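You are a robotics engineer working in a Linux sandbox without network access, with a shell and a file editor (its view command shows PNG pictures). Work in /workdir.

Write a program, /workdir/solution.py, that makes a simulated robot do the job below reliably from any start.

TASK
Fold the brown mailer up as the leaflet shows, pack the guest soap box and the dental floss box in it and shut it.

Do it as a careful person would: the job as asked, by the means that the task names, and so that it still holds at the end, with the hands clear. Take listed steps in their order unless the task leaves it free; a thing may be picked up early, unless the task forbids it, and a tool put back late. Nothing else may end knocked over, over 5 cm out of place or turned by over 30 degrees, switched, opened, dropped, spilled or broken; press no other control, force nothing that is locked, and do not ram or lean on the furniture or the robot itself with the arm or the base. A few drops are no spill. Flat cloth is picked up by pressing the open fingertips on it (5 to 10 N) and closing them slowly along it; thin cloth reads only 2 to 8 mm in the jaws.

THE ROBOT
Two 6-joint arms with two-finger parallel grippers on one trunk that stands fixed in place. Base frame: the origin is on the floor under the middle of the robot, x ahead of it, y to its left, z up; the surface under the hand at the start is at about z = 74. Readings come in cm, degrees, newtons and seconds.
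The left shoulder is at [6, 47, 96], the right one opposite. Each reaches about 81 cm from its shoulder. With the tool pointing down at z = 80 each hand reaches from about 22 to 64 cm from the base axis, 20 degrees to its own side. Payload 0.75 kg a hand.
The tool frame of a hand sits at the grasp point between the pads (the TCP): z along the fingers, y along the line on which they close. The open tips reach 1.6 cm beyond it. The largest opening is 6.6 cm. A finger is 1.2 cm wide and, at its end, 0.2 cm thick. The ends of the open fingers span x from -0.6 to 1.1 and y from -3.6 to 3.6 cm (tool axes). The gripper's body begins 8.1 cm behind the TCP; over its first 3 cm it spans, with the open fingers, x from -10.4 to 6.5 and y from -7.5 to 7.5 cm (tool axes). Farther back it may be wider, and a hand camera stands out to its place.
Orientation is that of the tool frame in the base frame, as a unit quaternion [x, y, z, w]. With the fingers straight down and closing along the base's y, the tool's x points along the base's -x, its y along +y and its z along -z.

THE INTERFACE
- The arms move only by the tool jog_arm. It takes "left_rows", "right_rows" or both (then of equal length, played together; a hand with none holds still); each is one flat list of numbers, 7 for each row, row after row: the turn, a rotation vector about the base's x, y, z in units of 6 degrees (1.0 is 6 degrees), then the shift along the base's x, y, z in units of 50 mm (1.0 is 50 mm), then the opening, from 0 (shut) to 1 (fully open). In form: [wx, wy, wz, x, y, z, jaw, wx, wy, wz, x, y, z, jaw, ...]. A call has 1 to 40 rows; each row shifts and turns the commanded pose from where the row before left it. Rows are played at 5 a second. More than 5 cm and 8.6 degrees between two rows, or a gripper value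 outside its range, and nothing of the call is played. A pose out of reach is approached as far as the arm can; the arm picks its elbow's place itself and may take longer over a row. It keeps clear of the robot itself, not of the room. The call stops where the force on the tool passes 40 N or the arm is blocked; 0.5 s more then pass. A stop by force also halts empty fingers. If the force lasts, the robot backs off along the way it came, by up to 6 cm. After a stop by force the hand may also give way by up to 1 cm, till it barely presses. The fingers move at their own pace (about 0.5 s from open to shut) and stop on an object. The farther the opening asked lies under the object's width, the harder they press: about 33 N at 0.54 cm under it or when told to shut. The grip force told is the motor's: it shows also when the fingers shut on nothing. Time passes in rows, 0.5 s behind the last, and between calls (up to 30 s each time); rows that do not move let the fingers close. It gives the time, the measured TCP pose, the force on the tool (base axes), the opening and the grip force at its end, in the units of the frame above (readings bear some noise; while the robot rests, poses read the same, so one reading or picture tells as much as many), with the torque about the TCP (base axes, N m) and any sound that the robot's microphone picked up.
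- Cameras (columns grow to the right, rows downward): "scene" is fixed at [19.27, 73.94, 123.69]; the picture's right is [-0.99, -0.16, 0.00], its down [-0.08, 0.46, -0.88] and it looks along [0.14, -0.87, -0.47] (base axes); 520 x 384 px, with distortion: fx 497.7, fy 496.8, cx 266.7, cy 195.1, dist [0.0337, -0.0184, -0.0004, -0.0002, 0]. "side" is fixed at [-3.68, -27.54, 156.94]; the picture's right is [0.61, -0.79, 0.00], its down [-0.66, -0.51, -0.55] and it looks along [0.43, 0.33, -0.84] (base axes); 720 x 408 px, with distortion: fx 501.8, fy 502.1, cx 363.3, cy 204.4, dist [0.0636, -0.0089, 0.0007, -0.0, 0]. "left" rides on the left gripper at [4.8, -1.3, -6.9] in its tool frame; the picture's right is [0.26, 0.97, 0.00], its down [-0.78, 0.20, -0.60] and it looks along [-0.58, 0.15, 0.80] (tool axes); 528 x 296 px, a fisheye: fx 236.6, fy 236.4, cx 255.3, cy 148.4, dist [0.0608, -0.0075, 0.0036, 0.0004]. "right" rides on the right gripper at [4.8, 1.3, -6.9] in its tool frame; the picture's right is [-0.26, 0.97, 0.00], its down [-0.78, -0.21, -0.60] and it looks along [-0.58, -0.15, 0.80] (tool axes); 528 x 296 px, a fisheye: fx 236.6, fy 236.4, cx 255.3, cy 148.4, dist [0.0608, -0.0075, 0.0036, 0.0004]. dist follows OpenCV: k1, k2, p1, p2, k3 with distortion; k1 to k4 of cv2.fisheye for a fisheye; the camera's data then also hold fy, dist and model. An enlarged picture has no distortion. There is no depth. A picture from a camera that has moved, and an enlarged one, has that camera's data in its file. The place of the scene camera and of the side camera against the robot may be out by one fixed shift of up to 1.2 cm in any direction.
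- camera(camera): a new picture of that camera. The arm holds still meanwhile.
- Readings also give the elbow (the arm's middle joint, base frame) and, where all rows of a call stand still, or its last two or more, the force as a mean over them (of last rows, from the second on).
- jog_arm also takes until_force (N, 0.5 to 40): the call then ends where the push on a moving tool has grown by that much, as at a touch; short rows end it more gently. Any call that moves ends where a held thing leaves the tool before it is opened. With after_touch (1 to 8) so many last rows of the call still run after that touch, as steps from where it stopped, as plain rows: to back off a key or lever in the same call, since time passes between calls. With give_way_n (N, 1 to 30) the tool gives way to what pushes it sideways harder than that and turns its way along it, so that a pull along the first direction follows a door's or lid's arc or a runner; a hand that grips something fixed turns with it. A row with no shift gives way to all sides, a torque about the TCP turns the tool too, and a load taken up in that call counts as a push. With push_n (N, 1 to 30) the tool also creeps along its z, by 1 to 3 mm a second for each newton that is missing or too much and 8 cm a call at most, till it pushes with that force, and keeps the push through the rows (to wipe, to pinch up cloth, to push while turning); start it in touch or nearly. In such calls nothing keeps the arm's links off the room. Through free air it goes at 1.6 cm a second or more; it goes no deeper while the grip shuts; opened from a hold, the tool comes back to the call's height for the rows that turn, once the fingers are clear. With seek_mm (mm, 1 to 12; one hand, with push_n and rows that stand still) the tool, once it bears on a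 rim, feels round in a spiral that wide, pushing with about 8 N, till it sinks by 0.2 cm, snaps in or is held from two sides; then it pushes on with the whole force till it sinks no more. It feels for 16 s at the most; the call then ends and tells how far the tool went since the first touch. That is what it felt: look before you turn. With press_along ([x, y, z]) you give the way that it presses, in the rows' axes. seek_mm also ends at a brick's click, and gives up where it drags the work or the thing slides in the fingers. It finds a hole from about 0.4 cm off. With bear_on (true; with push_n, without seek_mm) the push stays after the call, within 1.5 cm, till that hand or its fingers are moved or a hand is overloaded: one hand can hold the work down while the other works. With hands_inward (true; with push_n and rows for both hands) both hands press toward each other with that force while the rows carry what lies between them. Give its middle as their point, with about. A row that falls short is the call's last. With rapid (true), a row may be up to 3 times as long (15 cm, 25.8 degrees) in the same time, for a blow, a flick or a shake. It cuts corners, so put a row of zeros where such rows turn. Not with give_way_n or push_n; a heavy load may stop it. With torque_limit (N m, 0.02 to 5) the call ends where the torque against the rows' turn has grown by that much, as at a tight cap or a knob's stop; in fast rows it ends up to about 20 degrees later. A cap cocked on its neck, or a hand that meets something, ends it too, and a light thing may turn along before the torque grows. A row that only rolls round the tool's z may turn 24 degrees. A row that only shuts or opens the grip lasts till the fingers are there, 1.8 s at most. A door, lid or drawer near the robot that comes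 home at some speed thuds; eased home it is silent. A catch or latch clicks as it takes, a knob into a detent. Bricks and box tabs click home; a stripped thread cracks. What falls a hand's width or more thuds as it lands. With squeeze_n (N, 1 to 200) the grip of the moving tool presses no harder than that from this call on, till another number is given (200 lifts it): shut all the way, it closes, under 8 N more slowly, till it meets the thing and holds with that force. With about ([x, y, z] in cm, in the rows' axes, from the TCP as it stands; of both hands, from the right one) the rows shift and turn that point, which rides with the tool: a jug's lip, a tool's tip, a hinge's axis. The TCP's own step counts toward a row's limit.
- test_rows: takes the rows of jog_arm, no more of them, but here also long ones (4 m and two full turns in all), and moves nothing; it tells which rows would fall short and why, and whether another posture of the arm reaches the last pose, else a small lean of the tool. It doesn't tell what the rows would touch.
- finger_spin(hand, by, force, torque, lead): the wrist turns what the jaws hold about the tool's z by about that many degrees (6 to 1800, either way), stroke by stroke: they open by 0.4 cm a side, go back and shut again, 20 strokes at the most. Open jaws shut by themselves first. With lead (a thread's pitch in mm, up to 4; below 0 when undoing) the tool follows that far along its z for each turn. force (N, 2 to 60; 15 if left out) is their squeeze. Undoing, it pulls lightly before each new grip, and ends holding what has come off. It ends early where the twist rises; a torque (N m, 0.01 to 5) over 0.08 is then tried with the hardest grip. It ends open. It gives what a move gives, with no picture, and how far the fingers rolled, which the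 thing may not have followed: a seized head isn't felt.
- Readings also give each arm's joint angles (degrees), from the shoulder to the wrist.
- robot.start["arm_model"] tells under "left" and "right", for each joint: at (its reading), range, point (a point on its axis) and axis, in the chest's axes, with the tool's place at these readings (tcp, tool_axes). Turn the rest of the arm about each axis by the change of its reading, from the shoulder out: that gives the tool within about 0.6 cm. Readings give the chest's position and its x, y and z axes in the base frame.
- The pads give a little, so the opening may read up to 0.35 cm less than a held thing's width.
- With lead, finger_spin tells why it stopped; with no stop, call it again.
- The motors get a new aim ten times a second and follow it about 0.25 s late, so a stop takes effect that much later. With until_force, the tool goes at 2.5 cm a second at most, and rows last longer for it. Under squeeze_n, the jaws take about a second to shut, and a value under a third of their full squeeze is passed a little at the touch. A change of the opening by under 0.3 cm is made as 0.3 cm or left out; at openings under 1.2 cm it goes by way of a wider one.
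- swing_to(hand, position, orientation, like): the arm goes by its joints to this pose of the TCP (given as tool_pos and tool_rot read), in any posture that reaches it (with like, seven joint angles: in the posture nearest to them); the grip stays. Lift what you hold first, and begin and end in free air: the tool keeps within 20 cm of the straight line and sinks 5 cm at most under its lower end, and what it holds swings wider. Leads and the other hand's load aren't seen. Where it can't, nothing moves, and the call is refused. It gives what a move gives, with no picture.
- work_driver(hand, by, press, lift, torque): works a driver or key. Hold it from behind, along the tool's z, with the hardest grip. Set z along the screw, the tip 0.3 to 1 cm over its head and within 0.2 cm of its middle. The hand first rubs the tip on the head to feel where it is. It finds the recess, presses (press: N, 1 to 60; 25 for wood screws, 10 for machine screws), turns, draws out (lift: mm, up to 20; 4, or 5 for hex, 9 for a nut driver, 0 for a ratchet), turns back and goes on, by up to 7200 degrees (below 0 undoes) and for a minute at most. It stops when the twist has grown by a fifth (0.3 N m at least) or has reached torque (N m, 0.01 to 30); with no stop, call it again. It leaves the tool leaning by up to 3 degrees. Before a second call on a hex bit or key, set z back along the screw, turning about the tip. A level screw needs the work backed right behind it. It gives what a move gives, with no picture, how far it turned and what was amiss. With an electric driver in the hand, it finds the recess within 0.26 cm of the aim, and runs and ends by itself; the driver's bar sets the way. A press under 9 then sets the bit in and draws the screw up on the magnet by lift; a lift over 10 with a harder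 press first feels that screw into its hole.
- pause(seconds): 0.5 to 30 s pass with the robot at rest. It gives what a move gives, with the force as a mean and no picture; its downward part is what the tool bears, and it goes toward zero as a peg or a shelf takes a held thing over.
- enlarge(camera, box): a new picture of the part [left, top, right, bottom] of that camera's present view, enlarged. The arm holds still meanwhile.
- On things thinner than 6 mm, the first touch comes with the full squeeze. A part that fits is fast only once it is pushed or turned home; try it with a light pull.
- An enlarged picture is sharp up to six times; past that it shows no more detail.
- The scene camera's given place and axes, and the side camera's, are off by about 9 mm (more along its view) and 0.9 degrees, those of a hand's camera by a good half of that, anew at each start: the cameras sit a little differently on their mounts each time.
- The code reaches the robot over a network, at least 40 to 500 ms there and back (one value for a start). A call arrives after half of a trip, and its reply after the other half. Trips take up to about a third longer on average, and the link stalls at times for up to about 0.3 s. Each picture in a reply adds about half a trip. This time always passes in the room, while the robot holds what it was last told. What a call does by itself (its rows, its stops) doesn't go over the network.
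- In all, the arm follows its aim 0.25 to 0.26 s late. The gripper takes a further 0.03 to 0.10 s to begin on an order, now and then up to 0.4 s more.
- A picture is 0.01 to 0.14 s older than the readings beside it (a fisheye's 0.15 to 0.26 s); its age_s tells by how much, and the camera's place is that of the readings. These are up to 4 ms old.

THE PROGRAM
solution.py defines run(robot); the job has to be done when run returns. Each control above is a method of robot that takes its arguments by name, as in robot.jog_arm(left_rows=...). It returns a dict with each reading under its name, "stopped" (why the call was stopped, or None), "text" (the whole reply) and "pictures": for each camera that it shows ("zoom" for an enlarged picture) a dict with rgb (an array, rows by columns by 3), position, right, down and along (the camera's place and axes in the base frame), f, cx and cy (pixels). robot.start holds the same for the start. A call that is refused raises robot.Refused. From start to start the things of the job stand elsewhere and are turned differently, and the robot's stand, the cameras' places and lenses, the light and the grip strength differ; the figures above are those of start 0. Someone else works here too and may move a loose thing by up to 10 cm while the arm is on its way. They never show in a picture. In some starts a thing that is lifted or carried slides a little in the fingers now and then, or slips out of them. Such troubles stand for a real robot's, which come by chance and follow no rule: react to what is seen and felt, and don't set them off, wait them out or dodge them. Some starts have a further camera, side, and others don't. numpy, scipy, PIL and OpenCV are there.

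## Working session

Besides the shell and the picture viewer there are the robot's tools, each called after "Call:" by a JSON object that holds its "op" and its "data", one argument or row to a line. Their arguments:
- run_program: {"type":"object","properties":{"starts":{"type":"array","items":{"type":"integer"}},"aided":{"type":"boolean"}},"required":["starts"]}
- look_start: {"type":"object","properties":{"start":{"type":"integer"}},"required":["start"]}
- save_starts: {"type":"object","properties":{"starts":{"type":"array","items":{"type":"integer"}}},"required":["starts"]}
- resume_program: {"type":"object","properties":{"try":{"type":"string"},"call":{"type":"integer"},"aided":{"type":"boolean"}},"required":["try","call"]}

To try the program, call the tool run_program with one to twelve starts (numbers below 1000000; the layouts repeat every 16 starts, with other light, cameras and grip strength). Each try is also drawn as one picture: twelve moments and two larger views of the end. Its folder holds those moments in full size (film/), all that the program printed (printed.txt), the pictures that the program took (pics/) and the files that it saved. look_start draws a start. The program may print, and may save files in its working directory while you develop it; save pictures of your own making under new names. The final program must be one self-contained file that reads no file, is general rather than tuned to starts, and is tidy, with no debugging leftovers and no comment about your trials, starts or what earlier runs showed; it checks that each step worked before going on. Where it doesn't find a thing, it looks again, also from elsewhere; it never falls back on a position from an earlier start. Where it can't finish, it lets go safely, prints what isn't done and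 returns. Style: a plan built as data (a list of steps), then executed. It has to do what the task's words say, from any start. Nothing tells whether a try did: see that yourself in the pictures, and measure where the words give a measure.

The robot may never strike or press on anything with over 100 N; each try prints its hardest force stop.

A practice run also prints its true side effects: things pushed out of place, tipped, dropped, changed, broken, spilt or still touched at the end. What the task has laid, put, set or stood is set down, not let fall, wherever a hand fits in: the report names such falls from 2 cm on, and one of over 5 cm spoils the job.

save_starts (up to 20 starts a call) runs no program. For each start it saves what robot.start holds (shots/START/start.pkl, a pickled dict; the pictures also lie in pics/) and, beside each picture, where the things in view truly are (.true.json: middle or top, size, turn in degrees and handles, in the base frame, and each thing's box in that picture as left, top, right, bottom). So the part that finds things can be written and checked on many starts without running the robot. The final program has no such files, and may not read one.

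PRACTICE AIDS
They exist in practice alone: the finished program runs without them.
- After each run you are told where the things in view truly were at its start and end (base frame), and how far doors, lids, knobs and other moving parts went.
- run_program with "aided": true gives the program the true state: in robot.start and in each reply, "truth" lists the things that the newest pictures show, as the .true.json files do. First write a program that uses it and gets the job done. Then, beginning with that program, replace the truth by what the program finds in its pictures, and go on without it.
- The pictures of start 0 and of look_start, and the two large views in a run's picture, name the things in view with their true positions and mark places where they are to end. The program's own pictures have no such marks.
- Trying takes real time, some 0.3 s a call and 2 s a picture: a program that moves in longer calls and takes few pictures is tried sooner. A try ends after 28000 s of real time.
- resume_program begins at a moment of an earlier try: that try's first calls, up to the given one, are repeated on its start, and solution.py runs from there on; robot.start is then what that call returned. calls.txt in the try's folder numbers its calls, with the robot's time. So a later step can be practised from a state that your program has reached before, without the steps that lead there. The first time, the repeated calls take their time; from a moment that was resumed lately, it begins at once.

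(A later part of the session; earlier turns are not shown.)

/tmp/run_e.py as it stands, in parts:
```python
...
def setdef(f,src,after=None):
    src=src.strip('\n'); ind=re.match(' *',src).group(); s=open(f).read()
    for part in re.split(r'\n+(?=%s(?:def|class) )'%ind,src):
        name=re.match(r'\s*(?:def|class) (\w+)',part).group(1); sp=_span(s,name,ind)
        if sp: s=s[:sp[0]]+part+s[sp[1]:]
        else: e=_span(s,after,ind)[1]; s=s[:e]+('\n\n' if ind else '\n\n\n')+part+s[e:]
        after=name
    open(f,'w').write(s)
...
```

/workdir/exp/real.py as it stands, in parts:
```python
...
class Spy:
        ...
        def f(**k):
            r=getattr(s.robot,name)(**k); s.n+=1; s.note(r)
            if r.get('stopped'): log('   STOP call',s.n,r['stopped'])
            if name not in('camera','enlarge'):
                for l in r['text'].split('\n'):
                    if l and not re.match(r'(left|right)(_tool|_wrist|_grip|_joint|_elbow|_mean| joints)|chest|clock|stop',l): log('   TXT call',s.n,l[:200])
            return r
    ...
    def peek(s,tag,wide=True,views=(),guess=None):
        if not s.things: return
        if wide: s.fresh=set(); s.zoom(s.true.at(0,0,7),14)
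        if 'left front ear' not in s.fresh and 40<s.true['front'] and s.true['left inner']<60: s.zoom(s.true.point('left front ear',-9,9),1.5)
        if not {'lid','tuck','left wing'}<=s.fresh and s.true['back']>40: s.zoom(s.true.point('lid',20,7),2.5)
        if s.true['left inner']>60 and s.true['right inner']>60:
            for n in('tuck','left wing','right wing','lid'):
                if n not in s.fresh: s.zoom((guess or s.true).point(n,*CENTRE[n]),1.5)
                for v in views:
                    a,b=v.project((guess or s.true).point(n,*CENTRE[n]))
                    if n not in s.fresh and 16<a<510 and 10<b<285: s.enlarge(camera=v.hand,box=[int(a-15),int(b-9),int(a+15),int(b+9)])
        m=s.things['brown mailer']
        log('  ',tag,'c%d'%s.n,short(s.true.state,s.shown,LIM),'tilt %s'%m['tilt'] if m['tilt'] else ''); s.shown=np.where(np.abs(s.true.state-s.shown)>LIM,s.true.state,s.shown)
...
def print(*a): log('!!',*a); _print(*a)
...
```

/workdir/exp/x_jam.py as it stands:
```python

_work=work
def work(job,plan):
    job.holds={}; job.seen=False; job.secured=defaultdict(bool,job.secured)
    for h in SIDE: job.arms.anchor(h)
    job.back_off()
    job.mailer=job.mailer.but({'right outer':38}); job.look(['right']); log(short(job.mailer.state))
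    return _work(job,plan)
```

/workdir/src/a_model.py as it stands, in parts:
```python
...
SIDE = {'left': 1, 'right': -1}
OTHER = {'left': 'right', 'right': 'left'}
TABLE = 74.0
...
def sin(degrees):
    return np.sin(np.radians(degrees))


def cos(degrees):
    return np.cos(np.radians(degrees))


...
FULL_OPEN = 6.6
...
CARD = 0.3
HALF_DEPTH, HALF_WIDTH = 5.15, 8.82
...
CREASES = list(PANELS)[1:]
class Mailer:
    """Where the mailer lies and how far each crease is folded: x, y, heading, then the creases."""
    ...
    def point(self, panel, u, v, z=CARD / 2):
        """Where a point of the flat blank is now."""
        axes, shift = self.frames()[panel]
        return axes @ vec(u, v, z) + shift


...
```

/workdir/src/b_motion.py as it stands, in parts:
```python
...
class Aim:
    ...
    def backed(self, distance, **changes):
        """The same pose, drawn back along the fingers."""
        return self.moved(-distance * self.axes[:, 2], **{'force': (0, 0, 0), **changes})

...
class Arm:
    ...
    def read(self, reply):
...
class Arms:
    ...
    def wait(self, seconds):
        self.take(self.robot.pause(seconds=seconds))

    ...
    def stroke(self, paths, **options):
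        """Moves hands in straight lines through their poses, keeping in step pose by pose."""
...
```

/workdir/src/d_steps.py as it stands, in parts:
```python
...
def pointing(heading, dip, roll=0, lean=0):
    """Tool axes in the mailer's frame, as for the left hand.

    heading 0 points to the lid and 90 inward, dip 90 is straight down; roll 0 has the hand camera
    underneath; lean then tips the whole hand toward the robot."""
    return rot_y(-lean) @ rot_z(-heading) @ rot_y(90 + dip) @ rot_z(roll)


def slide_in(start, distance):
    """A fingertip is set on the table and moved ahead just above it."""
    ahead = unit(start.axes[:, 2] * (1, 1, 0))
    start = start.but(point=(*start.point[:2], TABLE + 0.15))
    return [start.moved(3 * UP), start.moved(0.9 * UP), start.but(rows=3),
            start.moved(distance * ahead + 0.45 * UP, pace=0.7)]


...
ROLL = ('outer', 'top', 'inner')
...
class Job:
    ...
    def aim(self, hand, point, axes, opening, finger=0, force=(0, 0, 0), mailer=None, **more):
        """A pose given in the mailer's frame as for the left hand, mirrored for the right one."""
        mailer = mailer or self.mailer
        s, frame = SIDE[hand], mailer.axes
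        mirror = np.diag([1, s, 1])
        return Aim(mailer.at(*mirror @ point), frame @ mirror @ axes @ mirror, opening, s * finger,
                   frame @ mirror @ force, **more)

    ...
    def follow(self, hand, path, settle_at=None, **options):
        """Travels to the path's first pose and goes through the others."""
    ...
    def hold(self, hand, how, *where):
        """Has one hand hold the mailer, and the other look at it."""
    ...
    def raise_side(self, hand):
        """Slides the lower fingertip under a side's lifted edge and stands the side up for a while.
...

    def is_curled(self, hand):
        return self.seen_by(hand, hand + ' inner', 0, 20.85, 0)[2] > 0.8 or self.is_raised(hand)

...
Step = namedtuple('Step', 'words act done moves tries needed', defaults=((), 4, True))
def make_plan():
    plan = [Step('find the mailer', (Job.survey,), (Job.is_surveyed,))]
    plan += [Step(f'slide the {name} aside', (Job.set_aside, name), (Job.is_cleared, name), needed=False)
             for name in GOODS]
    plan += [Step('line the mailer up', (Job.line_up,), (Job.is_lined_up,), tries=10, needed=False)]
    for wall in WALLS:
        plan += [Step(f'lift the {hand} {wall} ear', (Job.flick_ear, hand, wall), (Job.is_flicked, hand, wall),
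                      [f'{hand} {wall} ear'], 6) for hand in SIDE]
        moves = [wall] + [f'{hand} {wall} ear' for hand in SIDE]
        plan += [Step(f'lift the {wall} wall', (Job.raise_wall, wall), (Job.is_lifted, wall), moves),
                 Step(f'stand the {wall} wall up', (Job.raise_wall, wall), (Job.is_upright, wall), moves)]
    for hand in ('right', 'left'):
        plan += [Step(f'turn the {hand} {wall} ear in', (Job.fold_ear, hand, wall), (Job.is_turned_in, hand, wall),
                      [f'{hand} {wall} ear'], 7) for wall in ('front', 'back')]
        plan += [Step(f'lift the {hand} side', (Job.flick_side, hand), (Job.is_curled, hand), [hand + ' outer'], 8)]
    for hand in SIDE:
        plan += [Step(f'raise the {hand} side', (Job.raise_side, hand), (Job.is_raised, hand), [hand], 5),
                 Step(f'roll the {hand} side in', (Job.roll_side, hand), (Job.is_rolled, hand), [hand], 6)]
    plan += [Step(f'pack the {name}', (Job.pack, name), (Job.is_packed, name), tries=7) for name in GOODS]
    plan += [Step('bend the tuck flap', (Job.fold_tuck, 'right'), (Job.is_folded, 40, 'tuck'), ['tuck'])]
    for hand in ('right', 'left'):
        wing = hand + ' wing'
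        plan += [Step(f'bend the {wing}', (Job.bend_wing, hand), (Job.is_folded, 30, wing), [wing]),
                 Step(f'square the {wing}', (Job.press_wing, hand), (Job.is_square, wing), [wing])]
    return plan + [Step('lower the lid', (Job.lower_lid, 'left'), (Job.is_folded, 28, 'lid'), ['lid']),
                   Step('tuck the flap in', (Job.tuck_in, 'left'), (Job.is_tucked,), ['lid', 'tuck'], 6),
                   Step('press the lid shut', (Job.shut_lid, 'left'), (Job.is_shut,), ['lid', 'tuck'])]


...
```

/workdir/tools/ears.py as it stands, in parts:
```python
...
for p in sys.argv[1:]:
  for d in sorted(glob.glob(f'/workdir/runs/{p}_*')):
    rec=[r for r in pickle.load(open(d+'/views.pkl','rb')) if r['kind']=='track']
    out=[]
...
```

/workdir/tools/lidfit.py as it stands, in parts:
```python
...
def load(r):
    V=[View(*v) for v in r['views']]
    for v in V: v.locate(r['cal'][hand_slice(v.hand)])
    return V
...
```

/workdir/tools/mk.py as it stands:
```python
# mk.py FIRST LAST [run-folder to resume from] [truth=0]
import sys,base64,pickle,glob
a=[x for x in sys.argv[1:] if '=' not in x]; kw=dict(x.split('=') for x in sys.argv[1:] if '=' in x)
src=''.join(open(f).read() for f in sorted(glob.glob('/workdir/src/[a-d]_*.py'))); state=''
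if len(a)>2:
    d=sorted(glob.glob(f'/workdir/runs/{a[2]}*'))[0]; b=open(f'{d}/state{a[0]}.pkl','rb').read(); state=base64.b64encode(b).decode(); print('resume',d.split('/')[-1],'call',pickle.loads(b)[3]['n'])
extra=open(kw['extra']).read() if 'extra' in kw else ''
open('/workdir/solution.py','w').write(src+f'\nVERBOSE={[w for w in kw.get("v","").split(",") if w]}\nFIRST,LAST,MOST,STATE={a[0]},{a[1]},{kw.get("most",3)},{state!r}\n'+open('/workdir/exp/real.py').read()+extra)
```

Call:
{"op": "resume_program", "data": {
  "try": "090_start99",
  "call": 408,
  "aided": true
}}

```text
start 99: the program ran to its end; ended at 1171 s after 217 calls; force stops 0; side effects: order box front is still touched; picture: runs/092_start99/film.png
truly, at the start (base frame, cm): brown mailer middle [43.6, 0.8, 74.1], turned -157.0 degrees; guest soap box middle [67.2, 34.4, 74.9], turned 73.0 degrees; brown mailer inside top [43.8, 0.5, 74.3], turned -157.0 degrees; dental floss box middle [26.8, -20.0, 74.8], turned -71.0 degrees; brown mailer right back ear middle [36.8, -10.6, 74.1], turned to 0.0 degrees (shut 90.0, open 0.0); brown mailer right wall top middle [29.8, -5.0, 74.1], turned to -0.0 degrees (shut 90.0, open 0.0); brown mailer right inner wall middle [26.9, -6.2, 74.1], turned to -0.0 degrees (shut 90.0, open 0.0); brown mailer right outer wall middle [32.8, -3.7, 74.1], turned to -0.0 degrees (shut 90.0, open 0.0); brown mailer right lid wing middle [40.8, -17.7, 74.1], turned to 0.0 degrees (shut 90.0, open 0.0); brown mailer back wall middle [46.8, -6.6, 74.1], turned to -0.0 degrees (shut 90.0, open 0.0); brown mailer right front ear middle [30.7, 3.9, 74.1], turned to -0.0 degrees (shut 90.0, open 0.0); brown mailer lid middle [49.8, -13.9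, 74.1], turned to -0.0 degrees (shut 90.0, open 0.0); brown mailer tuck flap middle [52.8, -20.8, 74.1], turned to -0.0 degrees (shut 90.0, open 0.0); brown mailer front wall middle [40.5, 8.2, 74.1], turned to 0.0 degrees (shut 90.0, open 0.0); brown mailer left back ear middle [56.6, -2.3, 74.1], turned to 0.0 degrees (shut 90.0, open 0.0); brown mailer left lid wing middle [58.9, -10.1, 74.1], turned to 0.0 degrees (shut 90.0, open 0.0)
truly, at the end (base frame, cm): brown mailer middle [44.5, -1.8, 74.2], turned -84.0 degrees; guest soap box middle [56.2, 31.9, 74.9], turned 69.0 degrees; brown mailer inside top [44.9, -1.7, 74.3], turned -84.0 degrees; dental floss box middle [34.6, -35.7, 74.8], turned -101.0 degrees; brown mailer front wall middle [39.4, -2.3, 77.0], turned to 90.3 degrees (shut 90.0, open 0.0); brown mailer left front ear middle [40.8, 6.4, 76.9], turned to 89.4 degrees (shut 90.0, open 0.0); brown mailer left inner wall middle [43.7, 6.3, 77.1], turned to 89.9 degrees (shut 90.0, open 0.0); brown mailer left wall top middle [43.7, 6.7, 80.0], turned to 89.4 degrees (shut 90.0, open 0.0); brown mailer left outer wall middle [43.6, 7.0, 77.1], turned to 89.5 degrees (shut 90.0, open 0.0); brown mailer left back ear middle [46.6, 7.0, 76.9], turned to 89.4 degrees (shut 90.0, open 0.0); brown mailer back wall middle [49.6, -1.3, 77.1], turned to 89.8 degrees (shut 90.0, open 0.0); brown mailer lid middle [49.6, -1.3, 84.9], turned to 0.2 degrees (shut 90.0, open 0.0); brown mailer right front ear middle [42.5, -10.7, 76.9], turned to 85.6 degrees (shut 90.0, open 0.0); brown mailer right inner wall middle [46.1, -18.5, 78.1], turned to -0.9 degrees (shut 90.0, open 0.0); brown mailer right lid wing middle [50.9, -11.0, 85.0], turned to -8.1 degrees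 (shut 90.0, open 0.0); brown mailer left lid wing middle [48.7, 8.5, 85.0], turned to 1.2 degrees (shut 90.0, open 0.0)
truly, parts that move: brown mailer right back ear turns from 90 (shut) to 0 (open) degrees: 0 at the start, -36.6 to 150 on the way, 89.5 at the end; brown mailer right wall top turns from 90 (shut) to 0 (open) degrees: -0 at the start, -0 to 75.6 on the way, 33.4 at the end; brown mailer right inner wall turns from 90 (shut) to 0 (open) degrees: -0 at the start, -2 to 10 on the way, -0.9 at the end; brown mailer right outer wall turns from 90 (shut) to 0 (open) degrees: -0 at the start, -0.1 to 7.4 on the way, 6.7 at the end; brown mailer right lid wing turns from 90 (shut) to 0 (open) degrees: 0 at the start, -15.6 to 0.1 on the way, -8.1 at the end; brown mailer back wall turns from 90 (shut) to 0 (open) degrees: -0 at the start, -0 to 89.8 on the way, 89.8 at the end; brown mailer right front ear turns from 90 (shut) to 0 (open) degrees: -0 at the start, -38.4 to 148.5 on the way, 85.6 at the end; brown mailer lid turns from 90 (shut) to 0 (open) degrees: -0 at the start, -0.9 to 0.5 on the way, 0.2 at the end
```

```bash
cd /workdir && cut -c1-220 runs/092_start99/log.txt | tail -60
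```

```text
      l aim [0.3  2.5  1.11] d [0.05 0.   0.09] F [-6.  8.  4.] 0.0
      l aim [0.3  2.5  0.31] d [-0.04  0.04  0.18] F [-7.  8. 27.] 0.0
      l aim [0.3  2.5  0.31] d [-0.05  0.04  0.17] F [-7. 10. 24.] 0.0
      err M 0.6 -0.5 -1.5 | lbe=-9 lfe=-7 share 0.44
      r aim [  3.21 -11.92   2.85] d [ 0.28 -0.41  0.27] F [-6. -3.  4.] 2.16
      r aim [  3.21 -11.92   2.85] d [0.02 0.16 0.06] F [-7. -3.  4.] 2.16
      r aim [  3.21 -11.92   2.85] d [0.02 0.2  0.04] F [-5. -0.  4.] 2.16
      r aim [ 2.96 -5.26  2.85] d [ 0.39 -0.02  0.91] F [-8. -7. 14.] 2.46
   wait c500 M 43.8 -2.5 1.0 | rbe=150 rfe=86 rt=32 ri=-1 
      r aim [  1.62 -13.16   4.54] d [-0.34  0.16 -0.31] F [ 7.  2. -7.] 4.7
      err M 0.6 -0.5 -0.7 | lbe=-9 lfe=-7 share 0.48
#29 [13] turn right back ear in t1015 c505 M 44.4 -3.0 0.3 | rbe=93 
      l aim [-1.23  4.54  8.62] d [-0.15  0.06 -0.48] F [ 7. -9. -4.] 0.0
      l aim [-5.17  2.6   3.95] d [-0.05  0.06  0.26] F [-6.  6.  4.] 3.0
      l aim [-5.17  2.6   3.95] d [ 0.19 -0.04  0.2 ] F [-2.  3.  3.] 3.0
      l aim [-5.17  2.6   3.95] d [-0.08 -0.1  -0.02] F [-5.  4.  2.] 3.0
      l aim [-5.15  2.6   3.95] d [-0.12 -0.06 -0.03] F [-3.  2. 14.] 0.22
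      err M 0.4 -0.4 -1.3 | lbe=-9 lfe=-7 ri=19 share 0.54
      r aim [ -2.2  -22.2    1.05] d [-0.01 -0.11  0.14] F [-5. -2.  4.] 6.59
      r aim [ -2.2  -22.2    1.05] d [ 0.02 -0.13 -0.  ] F [-5. -2.  4.] 6.59
      r aim [-2.2  -9.12  9.5 ] d [ 0.1  -0.34  0.03] F [-6. -6.  2.] 6.59
   wait c523 M 43.8 -2.4 2.0 | rbe=90 ro=15 rt=39 
      r aim [ -2.2  -20.22   7.69] d [-0.19 -0.02 -0.09] F [ 7.  3. -4.] 6.59
      err M 0.3 -0.6 -0.6 | lbe=-9 lfe=-7 ri=21 share 0.56
#30 [20] raise right side t1058 c528 M 44.1 -3.0 1.4 | ro=15 UNDONE
      l aim [-4.73  6.13 10.8 ] d [-0.19  0.04 -0.34] F [ 7. -8. -4.] 2.97
      l aim [0.3  2.5  1.11] d [0.15 0.08 0.29] F [-6.  8.  3.] 0.0
      l aim [0.3  2.5  1.11] d [ 0.18 -0.05  0.27] F [-4.  6.  3.] 0.0
      l aim [0.3  2.5  1.11] d [ 0.03 -0.13  0.06] F [-4.  6.  4.] 0.0
      l aim [0.3  2.5  0.31] d [-0.04  0.06  0.17] F [-4.  4. 27.] 0.0
      l aim [0.3  2.5  0.31] d [-0.02  0.02  0.17] F [-4.  6. 24.] 0.0
      err M 0.7 -0.5 -1.2 | lbe=-9 lfe=-7 ri=19 share 0.48
      r aim [ -3.21 -11.92   2.85] d [ 1.34 -1.76  0.74] F [-10. -17.  17.] 2.08
      r aim [ -3.21 -11.92   2.85] d [-0.36  0.42 -0.21] F [-5. -1.  4.] 2.19
      r aim [ -3.21 -11.92   2.85] d [-0.23  0.18 -0.28] F [-2. -0. -3.] 2.19
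      r aim [-2.96 -5.26  2.85] d [ 1.23 -1.71  0.09] F [ -7. -18.  17.] 2.38
   wait c548 M 44.3 -2.0 5.0 | rfe=129 ro=-0 rt=51 ri=4 
      r aim [ -1.62 -13.16   4.54] d [-0.18  0.1  -0.19] F [ 6.  3. -8.] 4.64
      err M 0.5 -0.6 -1.2 | lbe=-9 lfe=-7 ri=19 share 0.46
#31 [12] turn right front ear in t1105 c553 M 44.8 -2.6 4.8 | ro=11 
      r aim [  3.21 -11.92   2.85] d [ 0.82 -1.25  0.46] F [-4. -4.  5.] 2.16
      r aim [  3.21 -11.92   2.85] d [-0.16  0.54  0.12] F [-1. -0.  4.] 2.19
      r aim [  3.21 -11.92   2.85] d [-0.39  0.27 -0.12] F [-7. -1.  4.] 2.19
      r aim [ 2.96 -5.26  2.85] d [ 0.27 -0.32  0.88] F [-11.  -9.  15.] 2.46
   wait c561 M 44.5 -1.9 5.0 | rbe=147 rfe=86 rt=74 ri=9 
      r aim [  1.62 -13.16   4.54] d [-0.46  0.11 -0.39] F [ 8.  3. -7.] 4.67
      err M 0.5 -0.5 -0.6 | lbe=-9 lfe=-7 share 0.45
#32 [13] turn right back ear in t1130 c566 M 45.0 -2.4 4.4 | rbe=85 
      l aim [-1.61  4.13  8.62] d [-0.25  0.03 -0.55] F [  7. -10.  -4.] 0.0
      l aim [-5.22  2.6   3.95] d [0.01 0.08 0.15] F [-6.  6.  3.] 3.0
      l aim [-5.22  2.6   3.95] d [ 0.1  -0.02  0.09] F [-5.  6.  4.] 3.0
      l aim [-5.15  2.6   3.95] d [ 0.03 -0.04  0.07] F [-2.  4. 13.] 0.24
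      err M 0.4 -0.5 -1.0 | lbe=-9 lfe=-7 ri=19 share 0.52
      r aim [ -2.2  -22.2    1.05] d [-0.14 -0.17  0.28] F [-6. -2.  3.] 6.56
      r aim [ -2.2  -22.2    1.05] d [ 0.02 -0.04  0.06] F [-6. -0.  4.] 6.56
      r aim [-2.2  -9.12  9.5 ] d [ 0.13 -0.29 -0.05] F [-7. -5.  2.] 6.59
   wait c583 M 44.5 -1.8 6.0 | rbe=90 ro=43 
      r aim [ -2.2  -20.22   7.69] d [-0.12  0.13 -0.13] F [ 7.  2. -6.] 6.56
      err M 0.4 -0.5 -1.0 | lbe=-9 lfe=-7 ri=23 share 0.58
#33 [20] raise right side t1171 c588 M 44.9 -2.3 5.0 | ro=16 ri=22 UNDONE
```

```bash
cd /workdir && grep -v " aim " runs/092_start99/log.txt | cut -c1-220 | head -40; grep -B1 "wait" runs/092_start99/log.txt | grep "9.5 " ; grep -n "ear" src/a_model.py
```

```text
      err M 0.5 -0.4 -1.2 | lbe=-9 lfe=-10 rfe=18 rt=-21 ri=17 share 0.57
M 43.5 -3.1 -0.2 | front=87 back=89 lbe=81 lfe=80 lo=91 lt=89 li=89 rbe=85 rfe=88 rw=-9 ro=7 rt=8 ri=16
      err M 0.5 -0.5 -0.8 | lbe=-9 lfe=-10 li=-6 rfe=17 share 0.47
   wait c397 M 43.7 -2.1 3.0 | front=90 back=89 lbe=89 lfe=89 lo=90 lt=84 li=95 rbe=85 rfe=98 rw=-8 rt=37 ri=4 
      err M 0.5 -0.5 -1.3 | lbe=-9 lfe=-10 li=-6 share 0.46
#24 [12] turn right front ear in t832 c402 M 44.2 -2.7 1.7 | front=89 back=90 lbe=81 lfe=80 lo=91 lt=89 li=89 rbe=87 rfe=84 rw=-8 ro=8 rt=10 ri=17 
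   wait c409 M 44.1 -2.0 6.0 | rbe=111 rfe=86 rt=43 ri=1 
      err M 0.4 -0.5 -1.4 | lbe=-9 lfe=-10 li=-6 share 0.44
#25 [13] turn right back ear in t856 c414 M 44.5 -2.5 4.6 |  
      err M 0.5 -0.5 -0.7 | lbe=-9 lfe=-10 li=-6 ri=15 share 0.51
   wait c432 M 44.1 -1.9 6.0 | rbe=86 ro=42 rt=75 ri=10 
      err M 0.4 -0.4 -0.8 | lbe=-9 lfe=-10 li=-6 ri=21 share 0.51
#26 [20] raise right side t898 c437 M 44.5 -2.3 5.2 | ro=14 ri=22 UNDONE
      err M 0.4 -0.7 -0.1 | lbe=-9 lfe=-10 share 0.40
   wait c457 M 44.8 -1.4 11.0 | lt=87 li=92 rfe=133 ro=-0 rt=53 ri=4 
      err M 0.4 -0.6 -0.8 | lbe=-9 lfe=-10 ri=20 share 0.44
#27 [12] turn right front ear in t946 c462 M 45.2 -2.1 10.2 | ro=10 
      err M 0.5 -0.4 -0.5 | lbe=-9 lfe=-8 rt=-23 ri=20 share 0.63
      err M 0.4 -0.5 -0.6 | lfe=-9 rt=-23 share 0.61
      err M 0.4 -0.4 -1.3 | lbe=-9 lfe=-7 rt=-23 ri=19 share 0.63
#28 [3] line mailer up t980 c482 M 44.0 -3.0 0.7 | ri=18 
      err M 0.6 -0.5 -1.5 | lbe=-9 lfe=-7 share 0.44
   wait c500 M 43.8 -2.5 1.0 | rbe=150 rfe=86 rt=32 ri=-1 
      err M 0.6 -0.5 -0.7 | lbe=-9 lfe=-7 share 0.48
#29 [13] turn right back ear in t1015 c505 M 44.4 -3.0 0.3 | rbe=93 
      err M 0.4 -0.4 -1.3 | lbe=-9 lfe=-7 ri=19 share 0.54
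   wait c523 M 43.8 -2.4 2.0 | rbe=90 ro=15 rt=39 
      err M 0.3 -0.6 -0.6 | lbe=-9 lfe=-7 ri=21 share 0.56
#30 [20] raise right side t1058 c528 M 44.1 -3.0 1.4 | ro=15 UNDONE
      err M 0.7 -0.5 -1.2 | lbe=-9 lfe=-7 ri=19 share 0.48
   wait c548 M 44.3 -2.0 5.0 | rfe=129 ro=-0 rt=51 ri=4 
      err M 0.5 -0.6 -1.2 | lbe=-9 lfe=-7 ri=19 share 0.46
#31 [12] turn right front ear in t1105 c553 M 44.8 -2.6 4.8 | ro=11 
   wait c561 M 44.5 -1.9 5.0 | rbe=147 rfe=86 rt=74 ri=9 
      err M 0.5 -0.5 -0.6 | lbe=-9 lfe=-7 share 0.45
#32 [13] turn right back ear in t1130 c566 M 45.0 -2.4 4.4 | rbe=85 
      err M 0.4 -0.5 -1.0 | lbe=-9 lfe=-7 ri=19 share 0.52
   wait c583 M 44.5 -1.8 6.0 | rbe=90 ro=43 
      err M 0.4 -0.5 -1.0 | lbe=-9 lfe=-7 ri=23 share 0.58
#33 [20] raise right side t1171 c588 M 44.9 -2.3 5.0 | ro=16 ri=22 UNDONE
      r aim [-2.2  -9.12  9.5 ] d [-0.01 -0.38 -0.15] F [-7. -5.  2.] 6.59
      r aim [-2.2  -9.12  9.5 ] d [ 0.1  -0.34  0.03] F [-6. -6.  2.] 6.59
      r aim [-2.2  -9.12  9.5 ] d [ 0.13 -0.29 -0.05] F [-7. -5.  2.] 6.59
140:    ear = [(5.47, 8.49), (5.47, 12.8), (5.88, 13.2), (9.17, 13.2), (10.62, 10.8), (10.78, 8.49)]
146:                ('back ear', 'back', ear), ('front ear', 'front', [(-u, v) for u, v in ear]),
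```

```bash
cd /workdir && export OMP_NUM_THREADS=1 && cp keep/src_090/*.py src/ && tools/e <<'EOF'
sub(D,"""        return self.mailer[f'{hand} {wall} ear'] > 70 or self.mailer[hand + ' outer'] > 30
""","""        return self.mailer[f'{hand} {wall} ear'] > 74 or self.is_raised(hand) or self.curl(hand) > 15
""")
sub(D,"""[2] > 0.8 or self.mailer[hand + ' outer'] > 30
""","""[2] > 0.8 or self.is_raised(hand)

    def is_raised(self, hand):
        return self.mailer[hand + ' outer'] > 24
""")
sub(D,"""(Job.is_folded, 24, hand + ' outer'),
                      [hand], 5),""","""(Job.is_raised, hand), [hand], 5),""")
sub(D,"""                 Step(f'stand the {wall} wall up', (Job.raise_wall, wall), (Job.is_folded, 72, wall), moves),
                 Step(f'square the {wall} wall', (Job.raise_wall, wall), (Job.is_upright, wall), moves, 1, False)]""",
"""                 Step(f'stand the {wall} wall up', (Job.raise_wall, wall), (Job.is_upright, wall), moves)]""")
sub(D,"return self.mailer[wall] > 80 or any(","return self.mailer[wall] > 73 or any(")
setdef(D,'''    def raise_side(self, hand):
        """Slides the lower fingertip under a side's lifted edge and stands the side up for a while.

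        A side that has begun to curl would only curl more, so there the fingertip goes on to the outer wall."""
        self.hold(OTHER[hand], 'clamp')
        curled = self.curl(hand) > 15

        def at(v, z, dip=34, **more):
            return self.aim(hand, (-2.2, v, z), pointing(90, dip, -90), FULL_OPEN, 1, **more)

        def behind(angle):
            radius = np.interp(angle, (8, 20), (9, 4.8) if curled else (10.2, 9.5))
            dip = max(angle - 26, 34) if curled else 34
            return at(HALF_WIDTH + radius * cos(angle) + CARD, radius * sin(angle), dip, pace=1.2)

        arc = [behind(angle) for angle in (8, 18, 35, 52, 70, 90)]
        self.follow(hand, slide_in(at(22.2, 0), 2) + arc, 1)
        self.arms.wait(2)
        self.arms.stroke({hand: arc[:1:-1] + [arc[2].backed(9 if curled else 4)]})
        self.mailer[hand + ' outer'] = 38
''')
setdef(D,'''    def curl(self, hand):
        """Degrees from a side's outer wall to its inner one."""
        return self.mailer[hand + ' top'] + self.mailer[hand + ' inner']
''',after='flick_side')
sub(D,"outer, curl = self.mailer[names[0]], self.mailer[names[1]] + self.mailer[names[2]]","outer, curl = self.mailer[hand + ' outer'], self.curl(hand)")
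EOF
sed -i 's/def is_curled/def is_edge_up/; s/Job.is_curled/Job.is_edge_up/' src/d_steps.py
sed -i 's/; job.secured=defaultdict(bool,job.secured)//' exp/x_jam.py && python3 tools/mk.py 23 21 091_start99 most=3 extra=exp/x_jam.py v=raise,roll
```

```text
resume 091_start99 call 371
```

Call:
{"op": "resume_program", "data": {
  "try": "090_start99",
  "call": 408,
  "aided": true
}}

```text
start 99: the program ran to its end; ended at 939 s after 67 calls; force stops 0; side effects: order box front is still touched; picture: runs/093_start99/film.png
truly, at the start (base frame, cm): brown mailer middle [43.6, 0.8, 74.1], turned -157.0 degrees; guest soap box middle [67.2, 34.4, 74.9], turned 73.0 degrees; brown mailer inside top [43.8, 0.5, 74.3], turned -157.0 degrees; dental floss box middle [26.8, -20.0, 74.8], turned -71.0 degrees; brown mailer right back ear middle [36.8, -10.6, 74.1], turned to 0.0 degrees (shut 90.0, open 0.0); brown mailer right wall top middle [29.8, -5.0, 74.1], turned to -0.0 degrees (shut 90.0, open 0.0); brown mailer right inner wall middle [26.9, -6.2, 74.1], turned to -0.0 degrees (shut 90.0, open 0.0); brown mailer right outer wall middle [32.8, -3.7, 74.1], turned to -0.0 degrees (shut 90.0, open 0.0); brown mailer right lid wing middle [40.8, -17.7, 74.1], turned to 0.0 degrees (shut 90.0, open 0.0); brown mailer back wall middle [46.8, -6.6, 74.1], turned to -0.0 degrees (shut 90.0, open 0.0); brown mailer right front ear middle [30.7, 3.9, 74.1], turned to -0.0 degrees (shut 90.0, open 0.0); brown mailer lid middle [49.8, -13.9, 74.1], turned to -0.0 degrees (shut 90.0, open 0.0); brown mailer tuck flap middle [52.8, -20.8, 74.1], turned to -0.0 degrees (shut 90.0, open 0.0); brown mailer front wall middle [40.5, 8.2, 74.1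], turned to 0.0 degrees (shut 90.0, open 0.0); brown mailer left back ear middle [56.6, -2.3, 74.1], turned to 0.0 degrees (shut 90.0, open 0.0); brown mailer left lid wing middle [58.9, -10.1, 74.1], turned to 0.0 degrees (shut 90.0, open 0.0)
truly, at the end (base frame, cm): brown mailer middle [43.6, -2.1, 74.2], turned -87.0 degrees; guest soap box middle [56.2, 31.9, 74.9], turned 69.0 degrees; brown mailer inside top [44.0, -2.0, 74.3], turned -87.0 degrees; dental floss box middle [34.6, -35.7, 74.8], turned -101.0 degrees; brown mailer front wall middle [38.5, -2.4, 77.0], turned to 89.6 degrees (shut 90.0, open 0.0); brown mailer left inner wall middle [43.2, 6.1, 77.2], turned to 95.2 degrees (shut 90.0, open 0.0); brown mailer left wall top middle [43.1, 6.4, 80.0], turned to 84.1 degrees (shut 90.0, open 0.0); brown mailer left outer wall middle [43.1, 6.8, 77.1], turned to 89.5 degrees (shut 90.0, open 0.0); brown mailer back wall middle [48.7, -1.8, 77.1], turned to 90.5 degrees (shut 90.0, open 0.0); brown mailer lid middle [48.7, -1.8, 85.0], turned to -0.5 degrees (shut 90.0, open 0.0); brown mailer right front ear middle [41.2, -10.7, 76.9], turned to 89.4 degrees (shut 90.0, open 0.0); brown mailer right inner wall middle [44.1, -10.2, 77.2], turned to 92.3 degrees (shut 90.0, open 0.0); brown mailer left lid wing middle [48.1, 8.0, 85.0], turned to 1.3 degrees (shut 90.0, open 0.0); brown mailer right wall top middle [44.1, -10.6, 80.0], turned to 86.9 degrees (shut 90.0, open 0.0); brown mailer right outer wall middle [44.2, -10.9, 77.1], turned to 89.5 degrees (shut 90.0, open 0.0); brown mailer right lid wing middle [49.6, -11.5, 85.0], turned to -8.0 degrees (shut 90.0, open 0.0)
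truly, parts that move: brown mailer right back ear turns from 90 (shut) to 0 (open) degrees: 0 at the start, 0 to 89.9 on the way, 89.4 at the end; brown mailer right wall top turns from 90 (shut) to 0 (open) degrees: -0 at the start, -0 to 122.9 on the way, 86.9 at the end; brown mailer right inner wall turns from 90 (shut) to 0 (open) degrees: -0 at the start, -3.1 to 92.3 on the way, 92.3 at the end; brown mailer right outer wall turns from 90 (shut) to 0 (open) degrees: -0 at the start, -0 to 90.4 on the way, 89.5 at the end; brown mailer right lid wing turns from 90 (shut) to 0 (open) degrees: 0 at the start, -8 to 0 on the way, -8 at the end; brown mailer back wall turns from 90 (shut) to 0 (open) degrees: -0 at the start, -0 to 90.6 on the way, 90.5 at the end; brown mailer right front ear turns from 90 (shut) to 0 (open) degrees: -0 at the start, -0 to 89.9 on the way, 89.4 at the end; brown mailer lid turns from 90 (shut) to 0 (open) degrees: -0 at the start, -0.6 to -0 on the way, -0.5 at the end
```

```bash
cd /workdir && cut -c1-220 runs/093_start99/log.txt | tail -40
```

```text
      err M 0.5 -0.5 -1.2 | lbe=-9 lfe=-9 li=-6 rfe=17 rt=-21 ri=17 share 0.58
M 43.5 -3.2 -0.2 | front=87 back=88 lbe=80 lfe=80 lo=91 lt=89 li=89 rbe=85 rfe=87 rw=-8 ro=7 rt=9 ri=16
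      l aim [-5.33  2.6   3.95] d [-0.06  0.11  0.36] F [-5.  6.  4.] 3.0
      l aim [-5.33  2.6   3.95] d [ 0.03 -0.07  0.14] F [-6.  5.  3.] 3.0
      l aim [-5.33  2.6   3.95] d [ 0.01 -0.08  0.09] F [0. 1. 2.] 3.0
      l aim [-5.15  2.6   3.95] d [-0.07 -0.11  0.08] F [-4.  5. 15.] 0.24
      err M 0.5 -0.4 -1.2 | lbe=-9 lfe=-9 li=-6 rfe=17 rt=-21 ri=16 share 0.48
      r aim [ -2.2  -22.2    1.05] d [-0.05 -0.13  0.1 ] F [-5. -2.  5.] 6.59
      r aim [ -2.2  -22.2    1.05] d [-0.02 -0.12  0.05] F [-5. -1.  5.] 6.59
      r aim [-2.2  -9.12  4.8 ] d [ 1.28 -0.83  0.98] F [ -6. -10.  13.] 6.59
   wait c397 M 43.5 -2.2 4.0 | front=89 back=89 lbe=89 lfe=89 lo=90 lt=84 li=95 rbe=87 rfe=87 rw=-8 ro=67 rt=105 
      r aim [ -2.2  -20.51   7.79] d [-0.18  0.04 -0.09] F [ 7.  2. -6.] 6.59
      err M 0.5 -0.4 -0.9 | li=-6 rt=-41 ri=33 share 0.57
#24 [20] raise right side t835 c402 M 43.9 -2.6 2.1 | front=88 back=89 lbe=80 lfe=80 lo=91 lt=89 li=89 rbe=86 rfe=87 rw=-9 ro=38 rt=18 ri=32 
      r aim [ -0.8  -18.64   3.85] d [-0.03 -0.12  0.08] F [-5. -2.  3.] 0.0
      r aim [-0.8 -6.2  1.6] d [ 1.5  -0.27  2.86] F [-10. -17.  28.] 3.81
      r aim [-0.8 -8.4  2.6] d [-0.12 -0.27 -0.06] F [ 5.  8. -6.] 1.86
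      r aim [-0.8 -8.4  2.6] d [-0.22 -0.23 -0.09] F [ 6.  8. -5.] 1.89
      r aim [-0.8 -8.4  2.6] d [-0.24 -0.2  -0.06] F [ 6.  8. -4.] 1.86
      r aim [-0.8 -8.4  2.6] d [-0.18 -0.32 -0.12] F [ 6.  7. -5.] 1.86
      r aim [ -0.8 -12.   11. ] d [-0.03 -0.41 -0.04] F [ 6.  7. -3.] 0.0
      err M 0.4 -0.4 -1.2 | li=-6 rt=-44 ri=50 share 0.50
#25 [21] roll right side in t882 c414 M 44.1 -2.5 2.8 | ro=15 rt=33 ri=51 UNDONE
      r aim [ -2.2  -22.2    1.05] d [-0.04 -0.22  0.08] F [-5. -1.  4.] 6.59
      r aim [ -2.2  -22.2    1.05] d [ 0.12 -0.14  0.01] F [-6. -2.  4.] 6.59
      r aim [ -2.2  -22.2    1.05] d [ 0.17 -0.05 -0.03] F [-4. -1.  2.] 6.59
      r aim [-2.2  -9.12  4.8 ] d [ 0.14 -0.66  0.05] F [-8. -9.  5.] 6.62
   wait c422 M 43.7 -2.1 4.0 | ro=80 rt=73 
      r aim [ -2.2  -20.51   7.79] d [-0.22  0.08 -0.16] F [ 7.  2. -5.] 6.59
      err M 0.4 -0.3 -1.6 | li=-6 rt=-45 ri=47 share 0.45
#26 [20] raise right side t909 c427 M 44.1 -2.4 2.4 | ro=37 rt=30 ri=47 
      r aim [ -0.8  -12.9    1.52] d [ 0.06 -0.28  0.08] F [-4. -2.  5.] 6.59
      r aim [ -0.8  -12.9    1.52] d [ 0.17 -0.11  0.06] F [-7. -3.  4.] 6.59
      r aim [ -0.8  -12.9    1.52] d [ 0.17 -0.07  0.06] F [-4. -3.  4.] 6.59
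      r aim [-0.8 -6.2  1.6] d [-0.02  0.53  0.53] F [-4. -6.  5.] 3.62
   TXT call 433 heard: click
      r aim [-0.8 -8.4  2.6] d [-0.26 -0.03 -0.13] F [ 6.  8. -5.] 1.92
      r aim [ -0.8 -12.   11. ] d [-0.13 -0.11 -0.16] F [ 6.  7. -3.] 0.0
      err M 0.6 -0.5 -0.4 | li=-6 share 0.65
#27 [21] roll right side in t939 c438 M 44.2 -2.6 2.6 | lbe=89 lfe=89 ro=89 rt=89 ri=89 
```

```bash
cd /workdir && export OMP_NUM_THREADS=1 && tools/e <<'EOF'
sub(D,"> 74 or self.is_raised(hand) or self.curl(hand) > 15","> (55 if self.curl(hand) > 15 else 74) or self.is_raised(hand)")
sub(D,"        if curl > 60:\n","        if curl > 35:\n")
sub(D,"one that has sprung open again is first pushed up from behind","one that is curled already is first pushed up from behind")
EOF
cat > /tmp/w.py <<'EOF'
import sys,glob,pickle,numpy as np
exec(''.join(open(f).read() for f in sorted(glob.glob('/workdir/src/[a-d]_*.py'))))
out=[]
for p in sys.argv[1:]:
  for d in sorted(glob.glob(f'/workdir/runs/{p}_*')):
    rec=[r for r in pickle.load(open(d+'/views.pkl','rb')) if r['kind']=='track']
    for h,s in(('left',20),('right',22)):
        r=[x for x in rec if x['step']==s][0]; ix=[3+CREASES.index(f'{h} {n}') for n in ROLL]
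        out.append('%.0f/%.0f(%.0f/%.0f)'%(r['got'][ix[0]],r['got'][ix[1:]].sum(),r['true'][ix[0]],r['true'][ix[1:]].sum()))
print(*out)
EOF
python3 /tmp/w.py 072 073 079 087 091; python3 tools/mk.py 23 21 091_start99 most=3 extra=exp/x_jam.py v=raise,roll
```

```text
2/12(4/10) -0/12(1/10) 2/8(6/2) 4/5(6/2) 4/3(4/2) 2/14(3/12) 7/12(11/5) 4/10(4/11) 4/11(6/8) 3/12(5/9) 6/2(6/2) 3/12(4/10) 3/8(3/7) 4/5(5/2) -0/9(0/9) 3/5(4/2) 2/9(2/10) 4/8(4/8) 3/9(3/9) 2/11(4/10) 4/6(6/2) 4/4(5/2) 4/4(6/2) 8/10(9/10) 5/4(6/2) 0/12(1/11) 2/9(0/11) 3/11(3/12) 5/10(5/11) 2/8(2/9) 4/3(4/2) 8/2(7/2) 6/1(6/2) 0/11(3/7) -0/9(0/9) -0/9(1/9) 6/1(5/2) 8/0(6/2) 5/4(6/2) 4/9(5/8) 2/4(4/2) 5/1(4/2)
resume 091_start99 call 371
```

Call:
{"op": "resume_program", "data": {
  "try": "090_start99",
  "call": 408,
  "aided": true
}}

```text
start 99: the program ran to its end; ended at 865 s after 39 calls; force stops 0; side effects: order box front is still touched; picture: runs/094_start99/film.png
truly, at the start (base frame, cm): brown mailer middle [43.6, 0.8, 74.1], turned -157.0 degrees; guest soap box middle [67.2, 34.4, 74.9], turned 73.0 degrees; brown mailer inside top [43.8, 0.5, 74.3], turned -157.0 degrees; dental floss box middle [26.8, -20.0, 74.8], turned -71.0 degrees; brown mailer right back ear middle [36.8, -10.6, 74.1], turned to 0.0 degrees (shut 90.0, open 0.0); brown mailer right wall top middle [29.8, -5.0, 74.1], turned to -0.0 degrees (shut 90.0, open 0.0); brown mailer right inner wall middle [26.9, -6.2, 74.1], turned to -0.0 degrees (shut 90.0, open 0.0); brown mailer right outer wall middle [32.8, -3.7, 74.1], turned to -0.0 degrees (shut 90.0, open 0.0); brown mailer right lid wing middle [40.8, -17.7, 74.1], turned to 0.0 degrees (shut 90.0, open 0.0); brown mailer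 back wall middle [46.8, -6.6, 74.1], turned to -0.0 degrees (shut 90.0, open 0.0); brown mailer right front ear middle [30.7, 3.9, 74.1], turned to -0.0 degrees (shut 90.0, open 0.0); brown mailer lid middle [49.8, -13.9, 74.1], turned to -0.0 degrees (shut 90.0, open 0.0); brown mailer tuck flap middle [52.8, -20.8, 74.1], turned to -0.0 degrees (shut 90.0, open 0.0); brown mailer front wall middle [40.5, 8.2, 74.1], turned to 0.0 degrees (shut 90.0, open 0.0); brown mailer left back ear middle [56.6, -2.3, 74.1], turned to 0.0 degrees (shut 90.0, open 0.0); brown mailer left lid wing middle [58.9, -10.1, 74.1], turned to 0.0 degrees (shut 90.0, open 0.0)
truly, at the end (base frame, cm): brown mailer middle [43.5, -2.3, 74.2], turned -87.0 degrees; guest soap box middle [56.2, 31.9, 74.9], turned 69.0 degrees; brown mailer inside top [43.9, -2.3, 74.3], turned -87.0 degrees; dental floss box middle [34.6, -35.7, 74.8], turned -101.0 degrees; brown mailer front wall middle [38.3, -2.6, 77.0], turned to 89.8 degrees (shut 90.0, open 0.0); brown mailer left inner wall middle [43.0, 5.8, 77.2], turned to 95.2 degrees (shut 90.0, open 0.0); brown mailer left wall top middle [42.9, 6.2, 80.0], turned to 84.1 degrees (shut 90.0, open 0.0); brown mailer left outer wall middle [42.9, 6.5, 77.1], turned to 89.5 degrees (shut 90.0, open 0.0); brown mailer back wall middle [48.6, -2.0, 77.2], turned to 89.3 degrees (shut 90.0, open 0.0); brown mailer lid middle [48.7, -2.0, 85.0], turned to -0.5 degrees (shut 90.0, open 0.0); brown mailer right front ear middle [41.0, -11.0, 76.9], turned to 89.4 degrees (shut 90.0, open 0.0); brown mailer right inner wall middle [43.9, -10.4, 77.2], turned to 91.7 degrees (shut 90.0, open 0.0); brown mailer left lid wing middle [48.1, 7.8, 85.1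], turned to 1.3 degrees (shut 90.0, open 0.0); brown mailer right wall top middle [43.9, -10.8, 80.0], turned to 87.6 degrees (shut 90.0, open 0.0); brown mailer right outer wall middle [43.9, -11.2, 77.1], turned to 89.5 degrees (shut 90.0, open 0.0); brown mailer right lid wing middle [49.5, -11.8, 85.1], turned to -8.0 degrees (shut 90.0, open 0.0)
truly, parts that move: brown mailer right back ear turns from 90 (shut) to 0 (open) degrees: 0 at the start, 0 to 89.6 on the way, 89.4 at the end; brown mailer right wall top turns from 90 (shut) to 0 (open) degrees: -0 at the start, -0 to 104.1 on the way, 87.6 at the end; brown mailer right inner wall turns from 90 (shut) to 0 (open) degrees: -0 at the start, -1.3 to 91.7 on the way, 91.7 at the end; brown mailer right outer wall turns from 90 (shut) to 0 (open) degrees: -0 at the start, -0 to 90.2 on the way, 89.5 at the end; brown mailer right lid wing turns from 90 (shut) to 0 (open) degrees: 0 at the start, -8 to 0 on the way, -8 at the end; brown mailer back wall turns from 90 (shut) to 0 (open) degrees: -0 at the start, -0 to 89.3 on the way, 89.3 at the end; brown mailer right front ear turns from 90 (shut) to 0 (open) degrees: -0 at the start, -0 to 89.6 on the way, 89.4 at the end; brown mailer lid turns from 90 (shut) to 0 (open) degrees: -0 at the start, -0.6 to -0 on the way, -0.5 at the end
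```

```bash
cd /workdir && cut -c1-220 runs/094_start99/log.txt | tail -16
```

```text
      l aim [-5.15  2.6   3.95] d [-0.06 -0.05  0.09] F [-4.  6. 14.] 0.24
      err M 0.5 -0.4 -0.9 | lbe=-9 lfe=-10 li=-6 rfe=16 rt=-21 ri=16 share 0.45
      r aim [ -2.2  -22.2    1.05] d [-0.1   0.01  0.07] F [-5. -1.  3.] 6.59
      r aim [-2.2  -9.12  4.8 ] d [ 1.28 -0.85  0.99] F [-5. -9. 12.] 6.59
   wait c395 M 43.5 -2.2 4.0 | front=89 back=89 lbe=89 lfe=89 lo=90 lt=84 li=95 rbe=87 rfe=87 rw=-8 ro=68 rt=104 
      r aim [ -2.2  -20.51   7.79] d [-0.19 -0.08  0.04] F [ 6.  2. -6.] 6.59
      err M 0.4 -0.4 -0.7 | li=-6 rt=-32 ri=45 share 0.59
#24 [20] raise right side t833 c400 M 43.9 -2.7 2.3 | front=88 back=89 lbe=81 lfe=80 lo=90 lt=89 li=89 rbe=86 rfe=86 rw=-8 ro=31 rt=27 ri=44 
      r aim [ -0.8  -13.03   1.07] d [ 0.01 -0.13  0.19] F [-6. -5.  5.] 6.59
      r aim [ -0.8  -13.03   1.07] d [ 0.04 -0.02  0.04] F [-5. -4.  5.] 6.59
      r aim [-0.8 -6.2  1.6] d [-0.04  0.36  0.53] F [-4. -6.  7.] 3.54
   TXT call 405 heard: click
      r aim [-0.8 -8.4  2.6] d [-0.19 -0.12 -0.2 ] F [ 6.  8. -5.] 1.92
      r aim [ -0.8 -12.   11. ] d [-0.12 -0.15 -0.16] F [ 6.  7. -3.] 0.0
      err M 0.4 -0.5 -0.9 | li=-6 share 0.60
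#25 [21] roll right side in t865 c410 M 43.9 -2.8 2.1 | lbe=89 lfe=89 ro=89 rt=89 ri=89 
```

```bash
cd /workdir && export OMP_NUM_THREADS=1 && tools/e <<'EOF'
sub(D,"> (55 if self.curl(hand) > 15 else 74) or","> (55 if self.is_curled(hand) else 74) or")
sub(D,"        curled = self.curl(hand) > 15\n","        curled = self.is_curled(hand)\n")
sub(D,"    def is_raised(self, hand):","    def is_curled(self, hand):\n        return self.curl(hand) > 19\n\n    def is_raised(self, hand):")
EOF
cat > tools/margins.py <<'EOF'
import sys,glob,pickle,numpy as np
exec(''.join(open(f).read() for f in sorted(glob.glob('/workdir/src/[a-d]_*.py'))))
R=[[r for r in pickle.load(open(d+'/views.pkl','rb')) if r['kind']=='track'] for p in sys.argv[1:] for d in sorted(glob.glob(f'/workdir/runs/{p}_*'))]
def M(s): m=Mailer(0,0,0); m.state=s; return m
def edge(h): return lambda m:m.point(h+' inner',0,SIDE[h]*20.85,0)[2]-TABLE
C=lambda n:(lambda m:m[n])
for name,f,done,until,thr in [('lbe',C('left back ear'),4,5,7),('rbe',C('right back ear'),5,5,7),('back',C('back'),6,6,22),('lfe',C('left front ear'),9,10,7),('rfe',C('right front ear'),10,10,7),('front',C('front'),11,11,22),('front',C('front'),12,13,73),
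   ('redge',edge('right'),16,21,.8),('ledge',edge('left'),19,19,.8),('lo',C('left outer'),20,20,24),('ro',C('right outer'),22,22,24),('lo',C('left outer'),21,40,75),('ro',C('right outer'),23,40,75),('tuck',C('tuck'),26,31,40),('rw',C('right wing'),27,27,30),('lw',C('left wing'),29,29,30),
   ('rw',C('right wing'),28,30,87),('lw',C('left wing'),30,30,87),('rw',C('right wing'),31,31,76),('lw',C('left wing'),31,31,76),('lid',C('lid'),31,31,28),('lid',C('lid'),32,32,65),('lid',C('lid'),33,33,84)]:
    v=[]
    for rec in R:
        k=[i for i,r in enumerate(rec) if r['step']==done]
        if k: v.append(min(f(M(r['got'])) for r in rec[k[-1]:] if r['step']<=until and r['step']>=done))
    print(name,done,'thr',thr,np.sort(v).round(1)[[0,1,2,len(v)//2,-1]])
v=[]
for rec in R:
    S=np.array([r['got'][:3] for r in rec if 12<=r['step']<=32]); v.append('%.1f/%.0f'%(np.hypot(*(S[:,:2]-S[0,:2].round()).T).max(),np.abs(S[:,2]).max()))
print(*v)
EOF
python3 tools/margins.py 072 073 079 087; for r in runs/07[239]_* runs/087_*; do grep -h "^#" $r/log.txt | sed 's/^#[0-9]* \[\([0-9]*\)\].*/\1/' | awk 'NR>1 && $1<=p {printf "%s(after %s) ",$1,p} {p=$1} END {print ""}'; done
```

```text
lbe 4 thr 7 [ 8.7 10.4 13.4 15.  18.6]
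rbe 5 thr 7 [12.2 13.5 13.5 16.2 18.5]
back 6 thr 22 [22.1 23.2 23.6 24.6 26.3]
lfe 9 thr 7 [12.8 14.  15.3 17.4 23.9]
rfe 10 thr 7 [13.7 15.  16.2 17.5 20.3]
front 11 thr 22 [26.2 26.5 26.6 27.8 29.9]
front 12 thr 73 [85.2 85.3 85.3 85.8 86.4]
redge 16 thr 0.8 [0.8 0.9 0.9 1.5 2.7]
ledge 19 thr 0.8 [0.8 0.8 1.1 1.4 2.6]
lo 20 thr 24 [40.3 41.4 41.6 42.8 45.1]
ro 22 thr 24 [39.9 40.5 40.7 42.  45. ]
lo 21 thr 75 [84.9 86.9 88.2 89.  89. ]
ro 23 thr 75 [88.9 89.  89.  89.  89. ]
tuck 26 thr 40 [55.9 58.3 58.5 59.9 61.9]
rw 27 thr 30 [46.3 46.4 46.4 47.5 48. ]
lw 29 thr 30 [44.5 44.8 45.5 46.7 47.7]
rw 28 thr 87 [92.8 92.9 93.  94.4 97. ]
lw 30 thr 87 [91.7 92.8 93.  95.1 97.8]
rw 31 thr 76 [92.6 92.9 92.9 95.1 98.6]
lw 31 thr 76 [ 93.8  95.5  95.7  97.3 100.3]
lid 31 thr 28 [36.2 36.3 36.4 38.5 40.2]
lid 32 thr 65 [68.5 83.3 84.  85.5 87.8]
lid 33 thr 84 [85.1 85.4 85.8 88.4 91.1]
0.7/7 0.8/7 0.6/3 0.8/2 0.6/3 0.7/4 1.7/3 0.4/3 0.6/4 0.6/3 0.6/2 0.8/6 0.7/2 0.6/3 3.7/7 1.0/5 1.0/2 0.5/3 1.0/5 0.6/3
3(after 3) 19(after 19) 
25(after 25) 
2(after 2) 16(after 19) 21(after 21) 
16(after 16) 19(after 19) 
3(after 3) 16(after 16) 19(after 19) 
3(after 3) 3(after 3) 16(after 16) 
3(after 3) 3(after 3) 4(after 4) 4(after 4) 8(after 14) 16(after 16) 16(after 16) 16(after 16) 19(after 19) 21(after 21) 21(after 21) 23(after 23) 
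1(after 1) 
2(after 2) 16(after 16) 19(after 19) 23(after 23) 32(after 32) 
16(after 16) 19(after 19) 
3(after 3) 
16(after 16) 
3(after 3) 
1(after 1) 1(after 1) 3(after 3) 16(after 16) 32(after 32) 
3(after 3) 16(after 16) 16(after 16) 16(after 16) 19(after 19) 23(after 23) 23(after 23) 23(after 23) 25(after 25) 3(after 31) 
3(after 3) 
3(after 3) 3(after 3) 3(after 3) 4(after 4) 4(after 4) 16(after 16) 32(after 32) 
32(after 32) 
16(after 16) 
3(after 3) 16(after 16) 25(after 25) 
```

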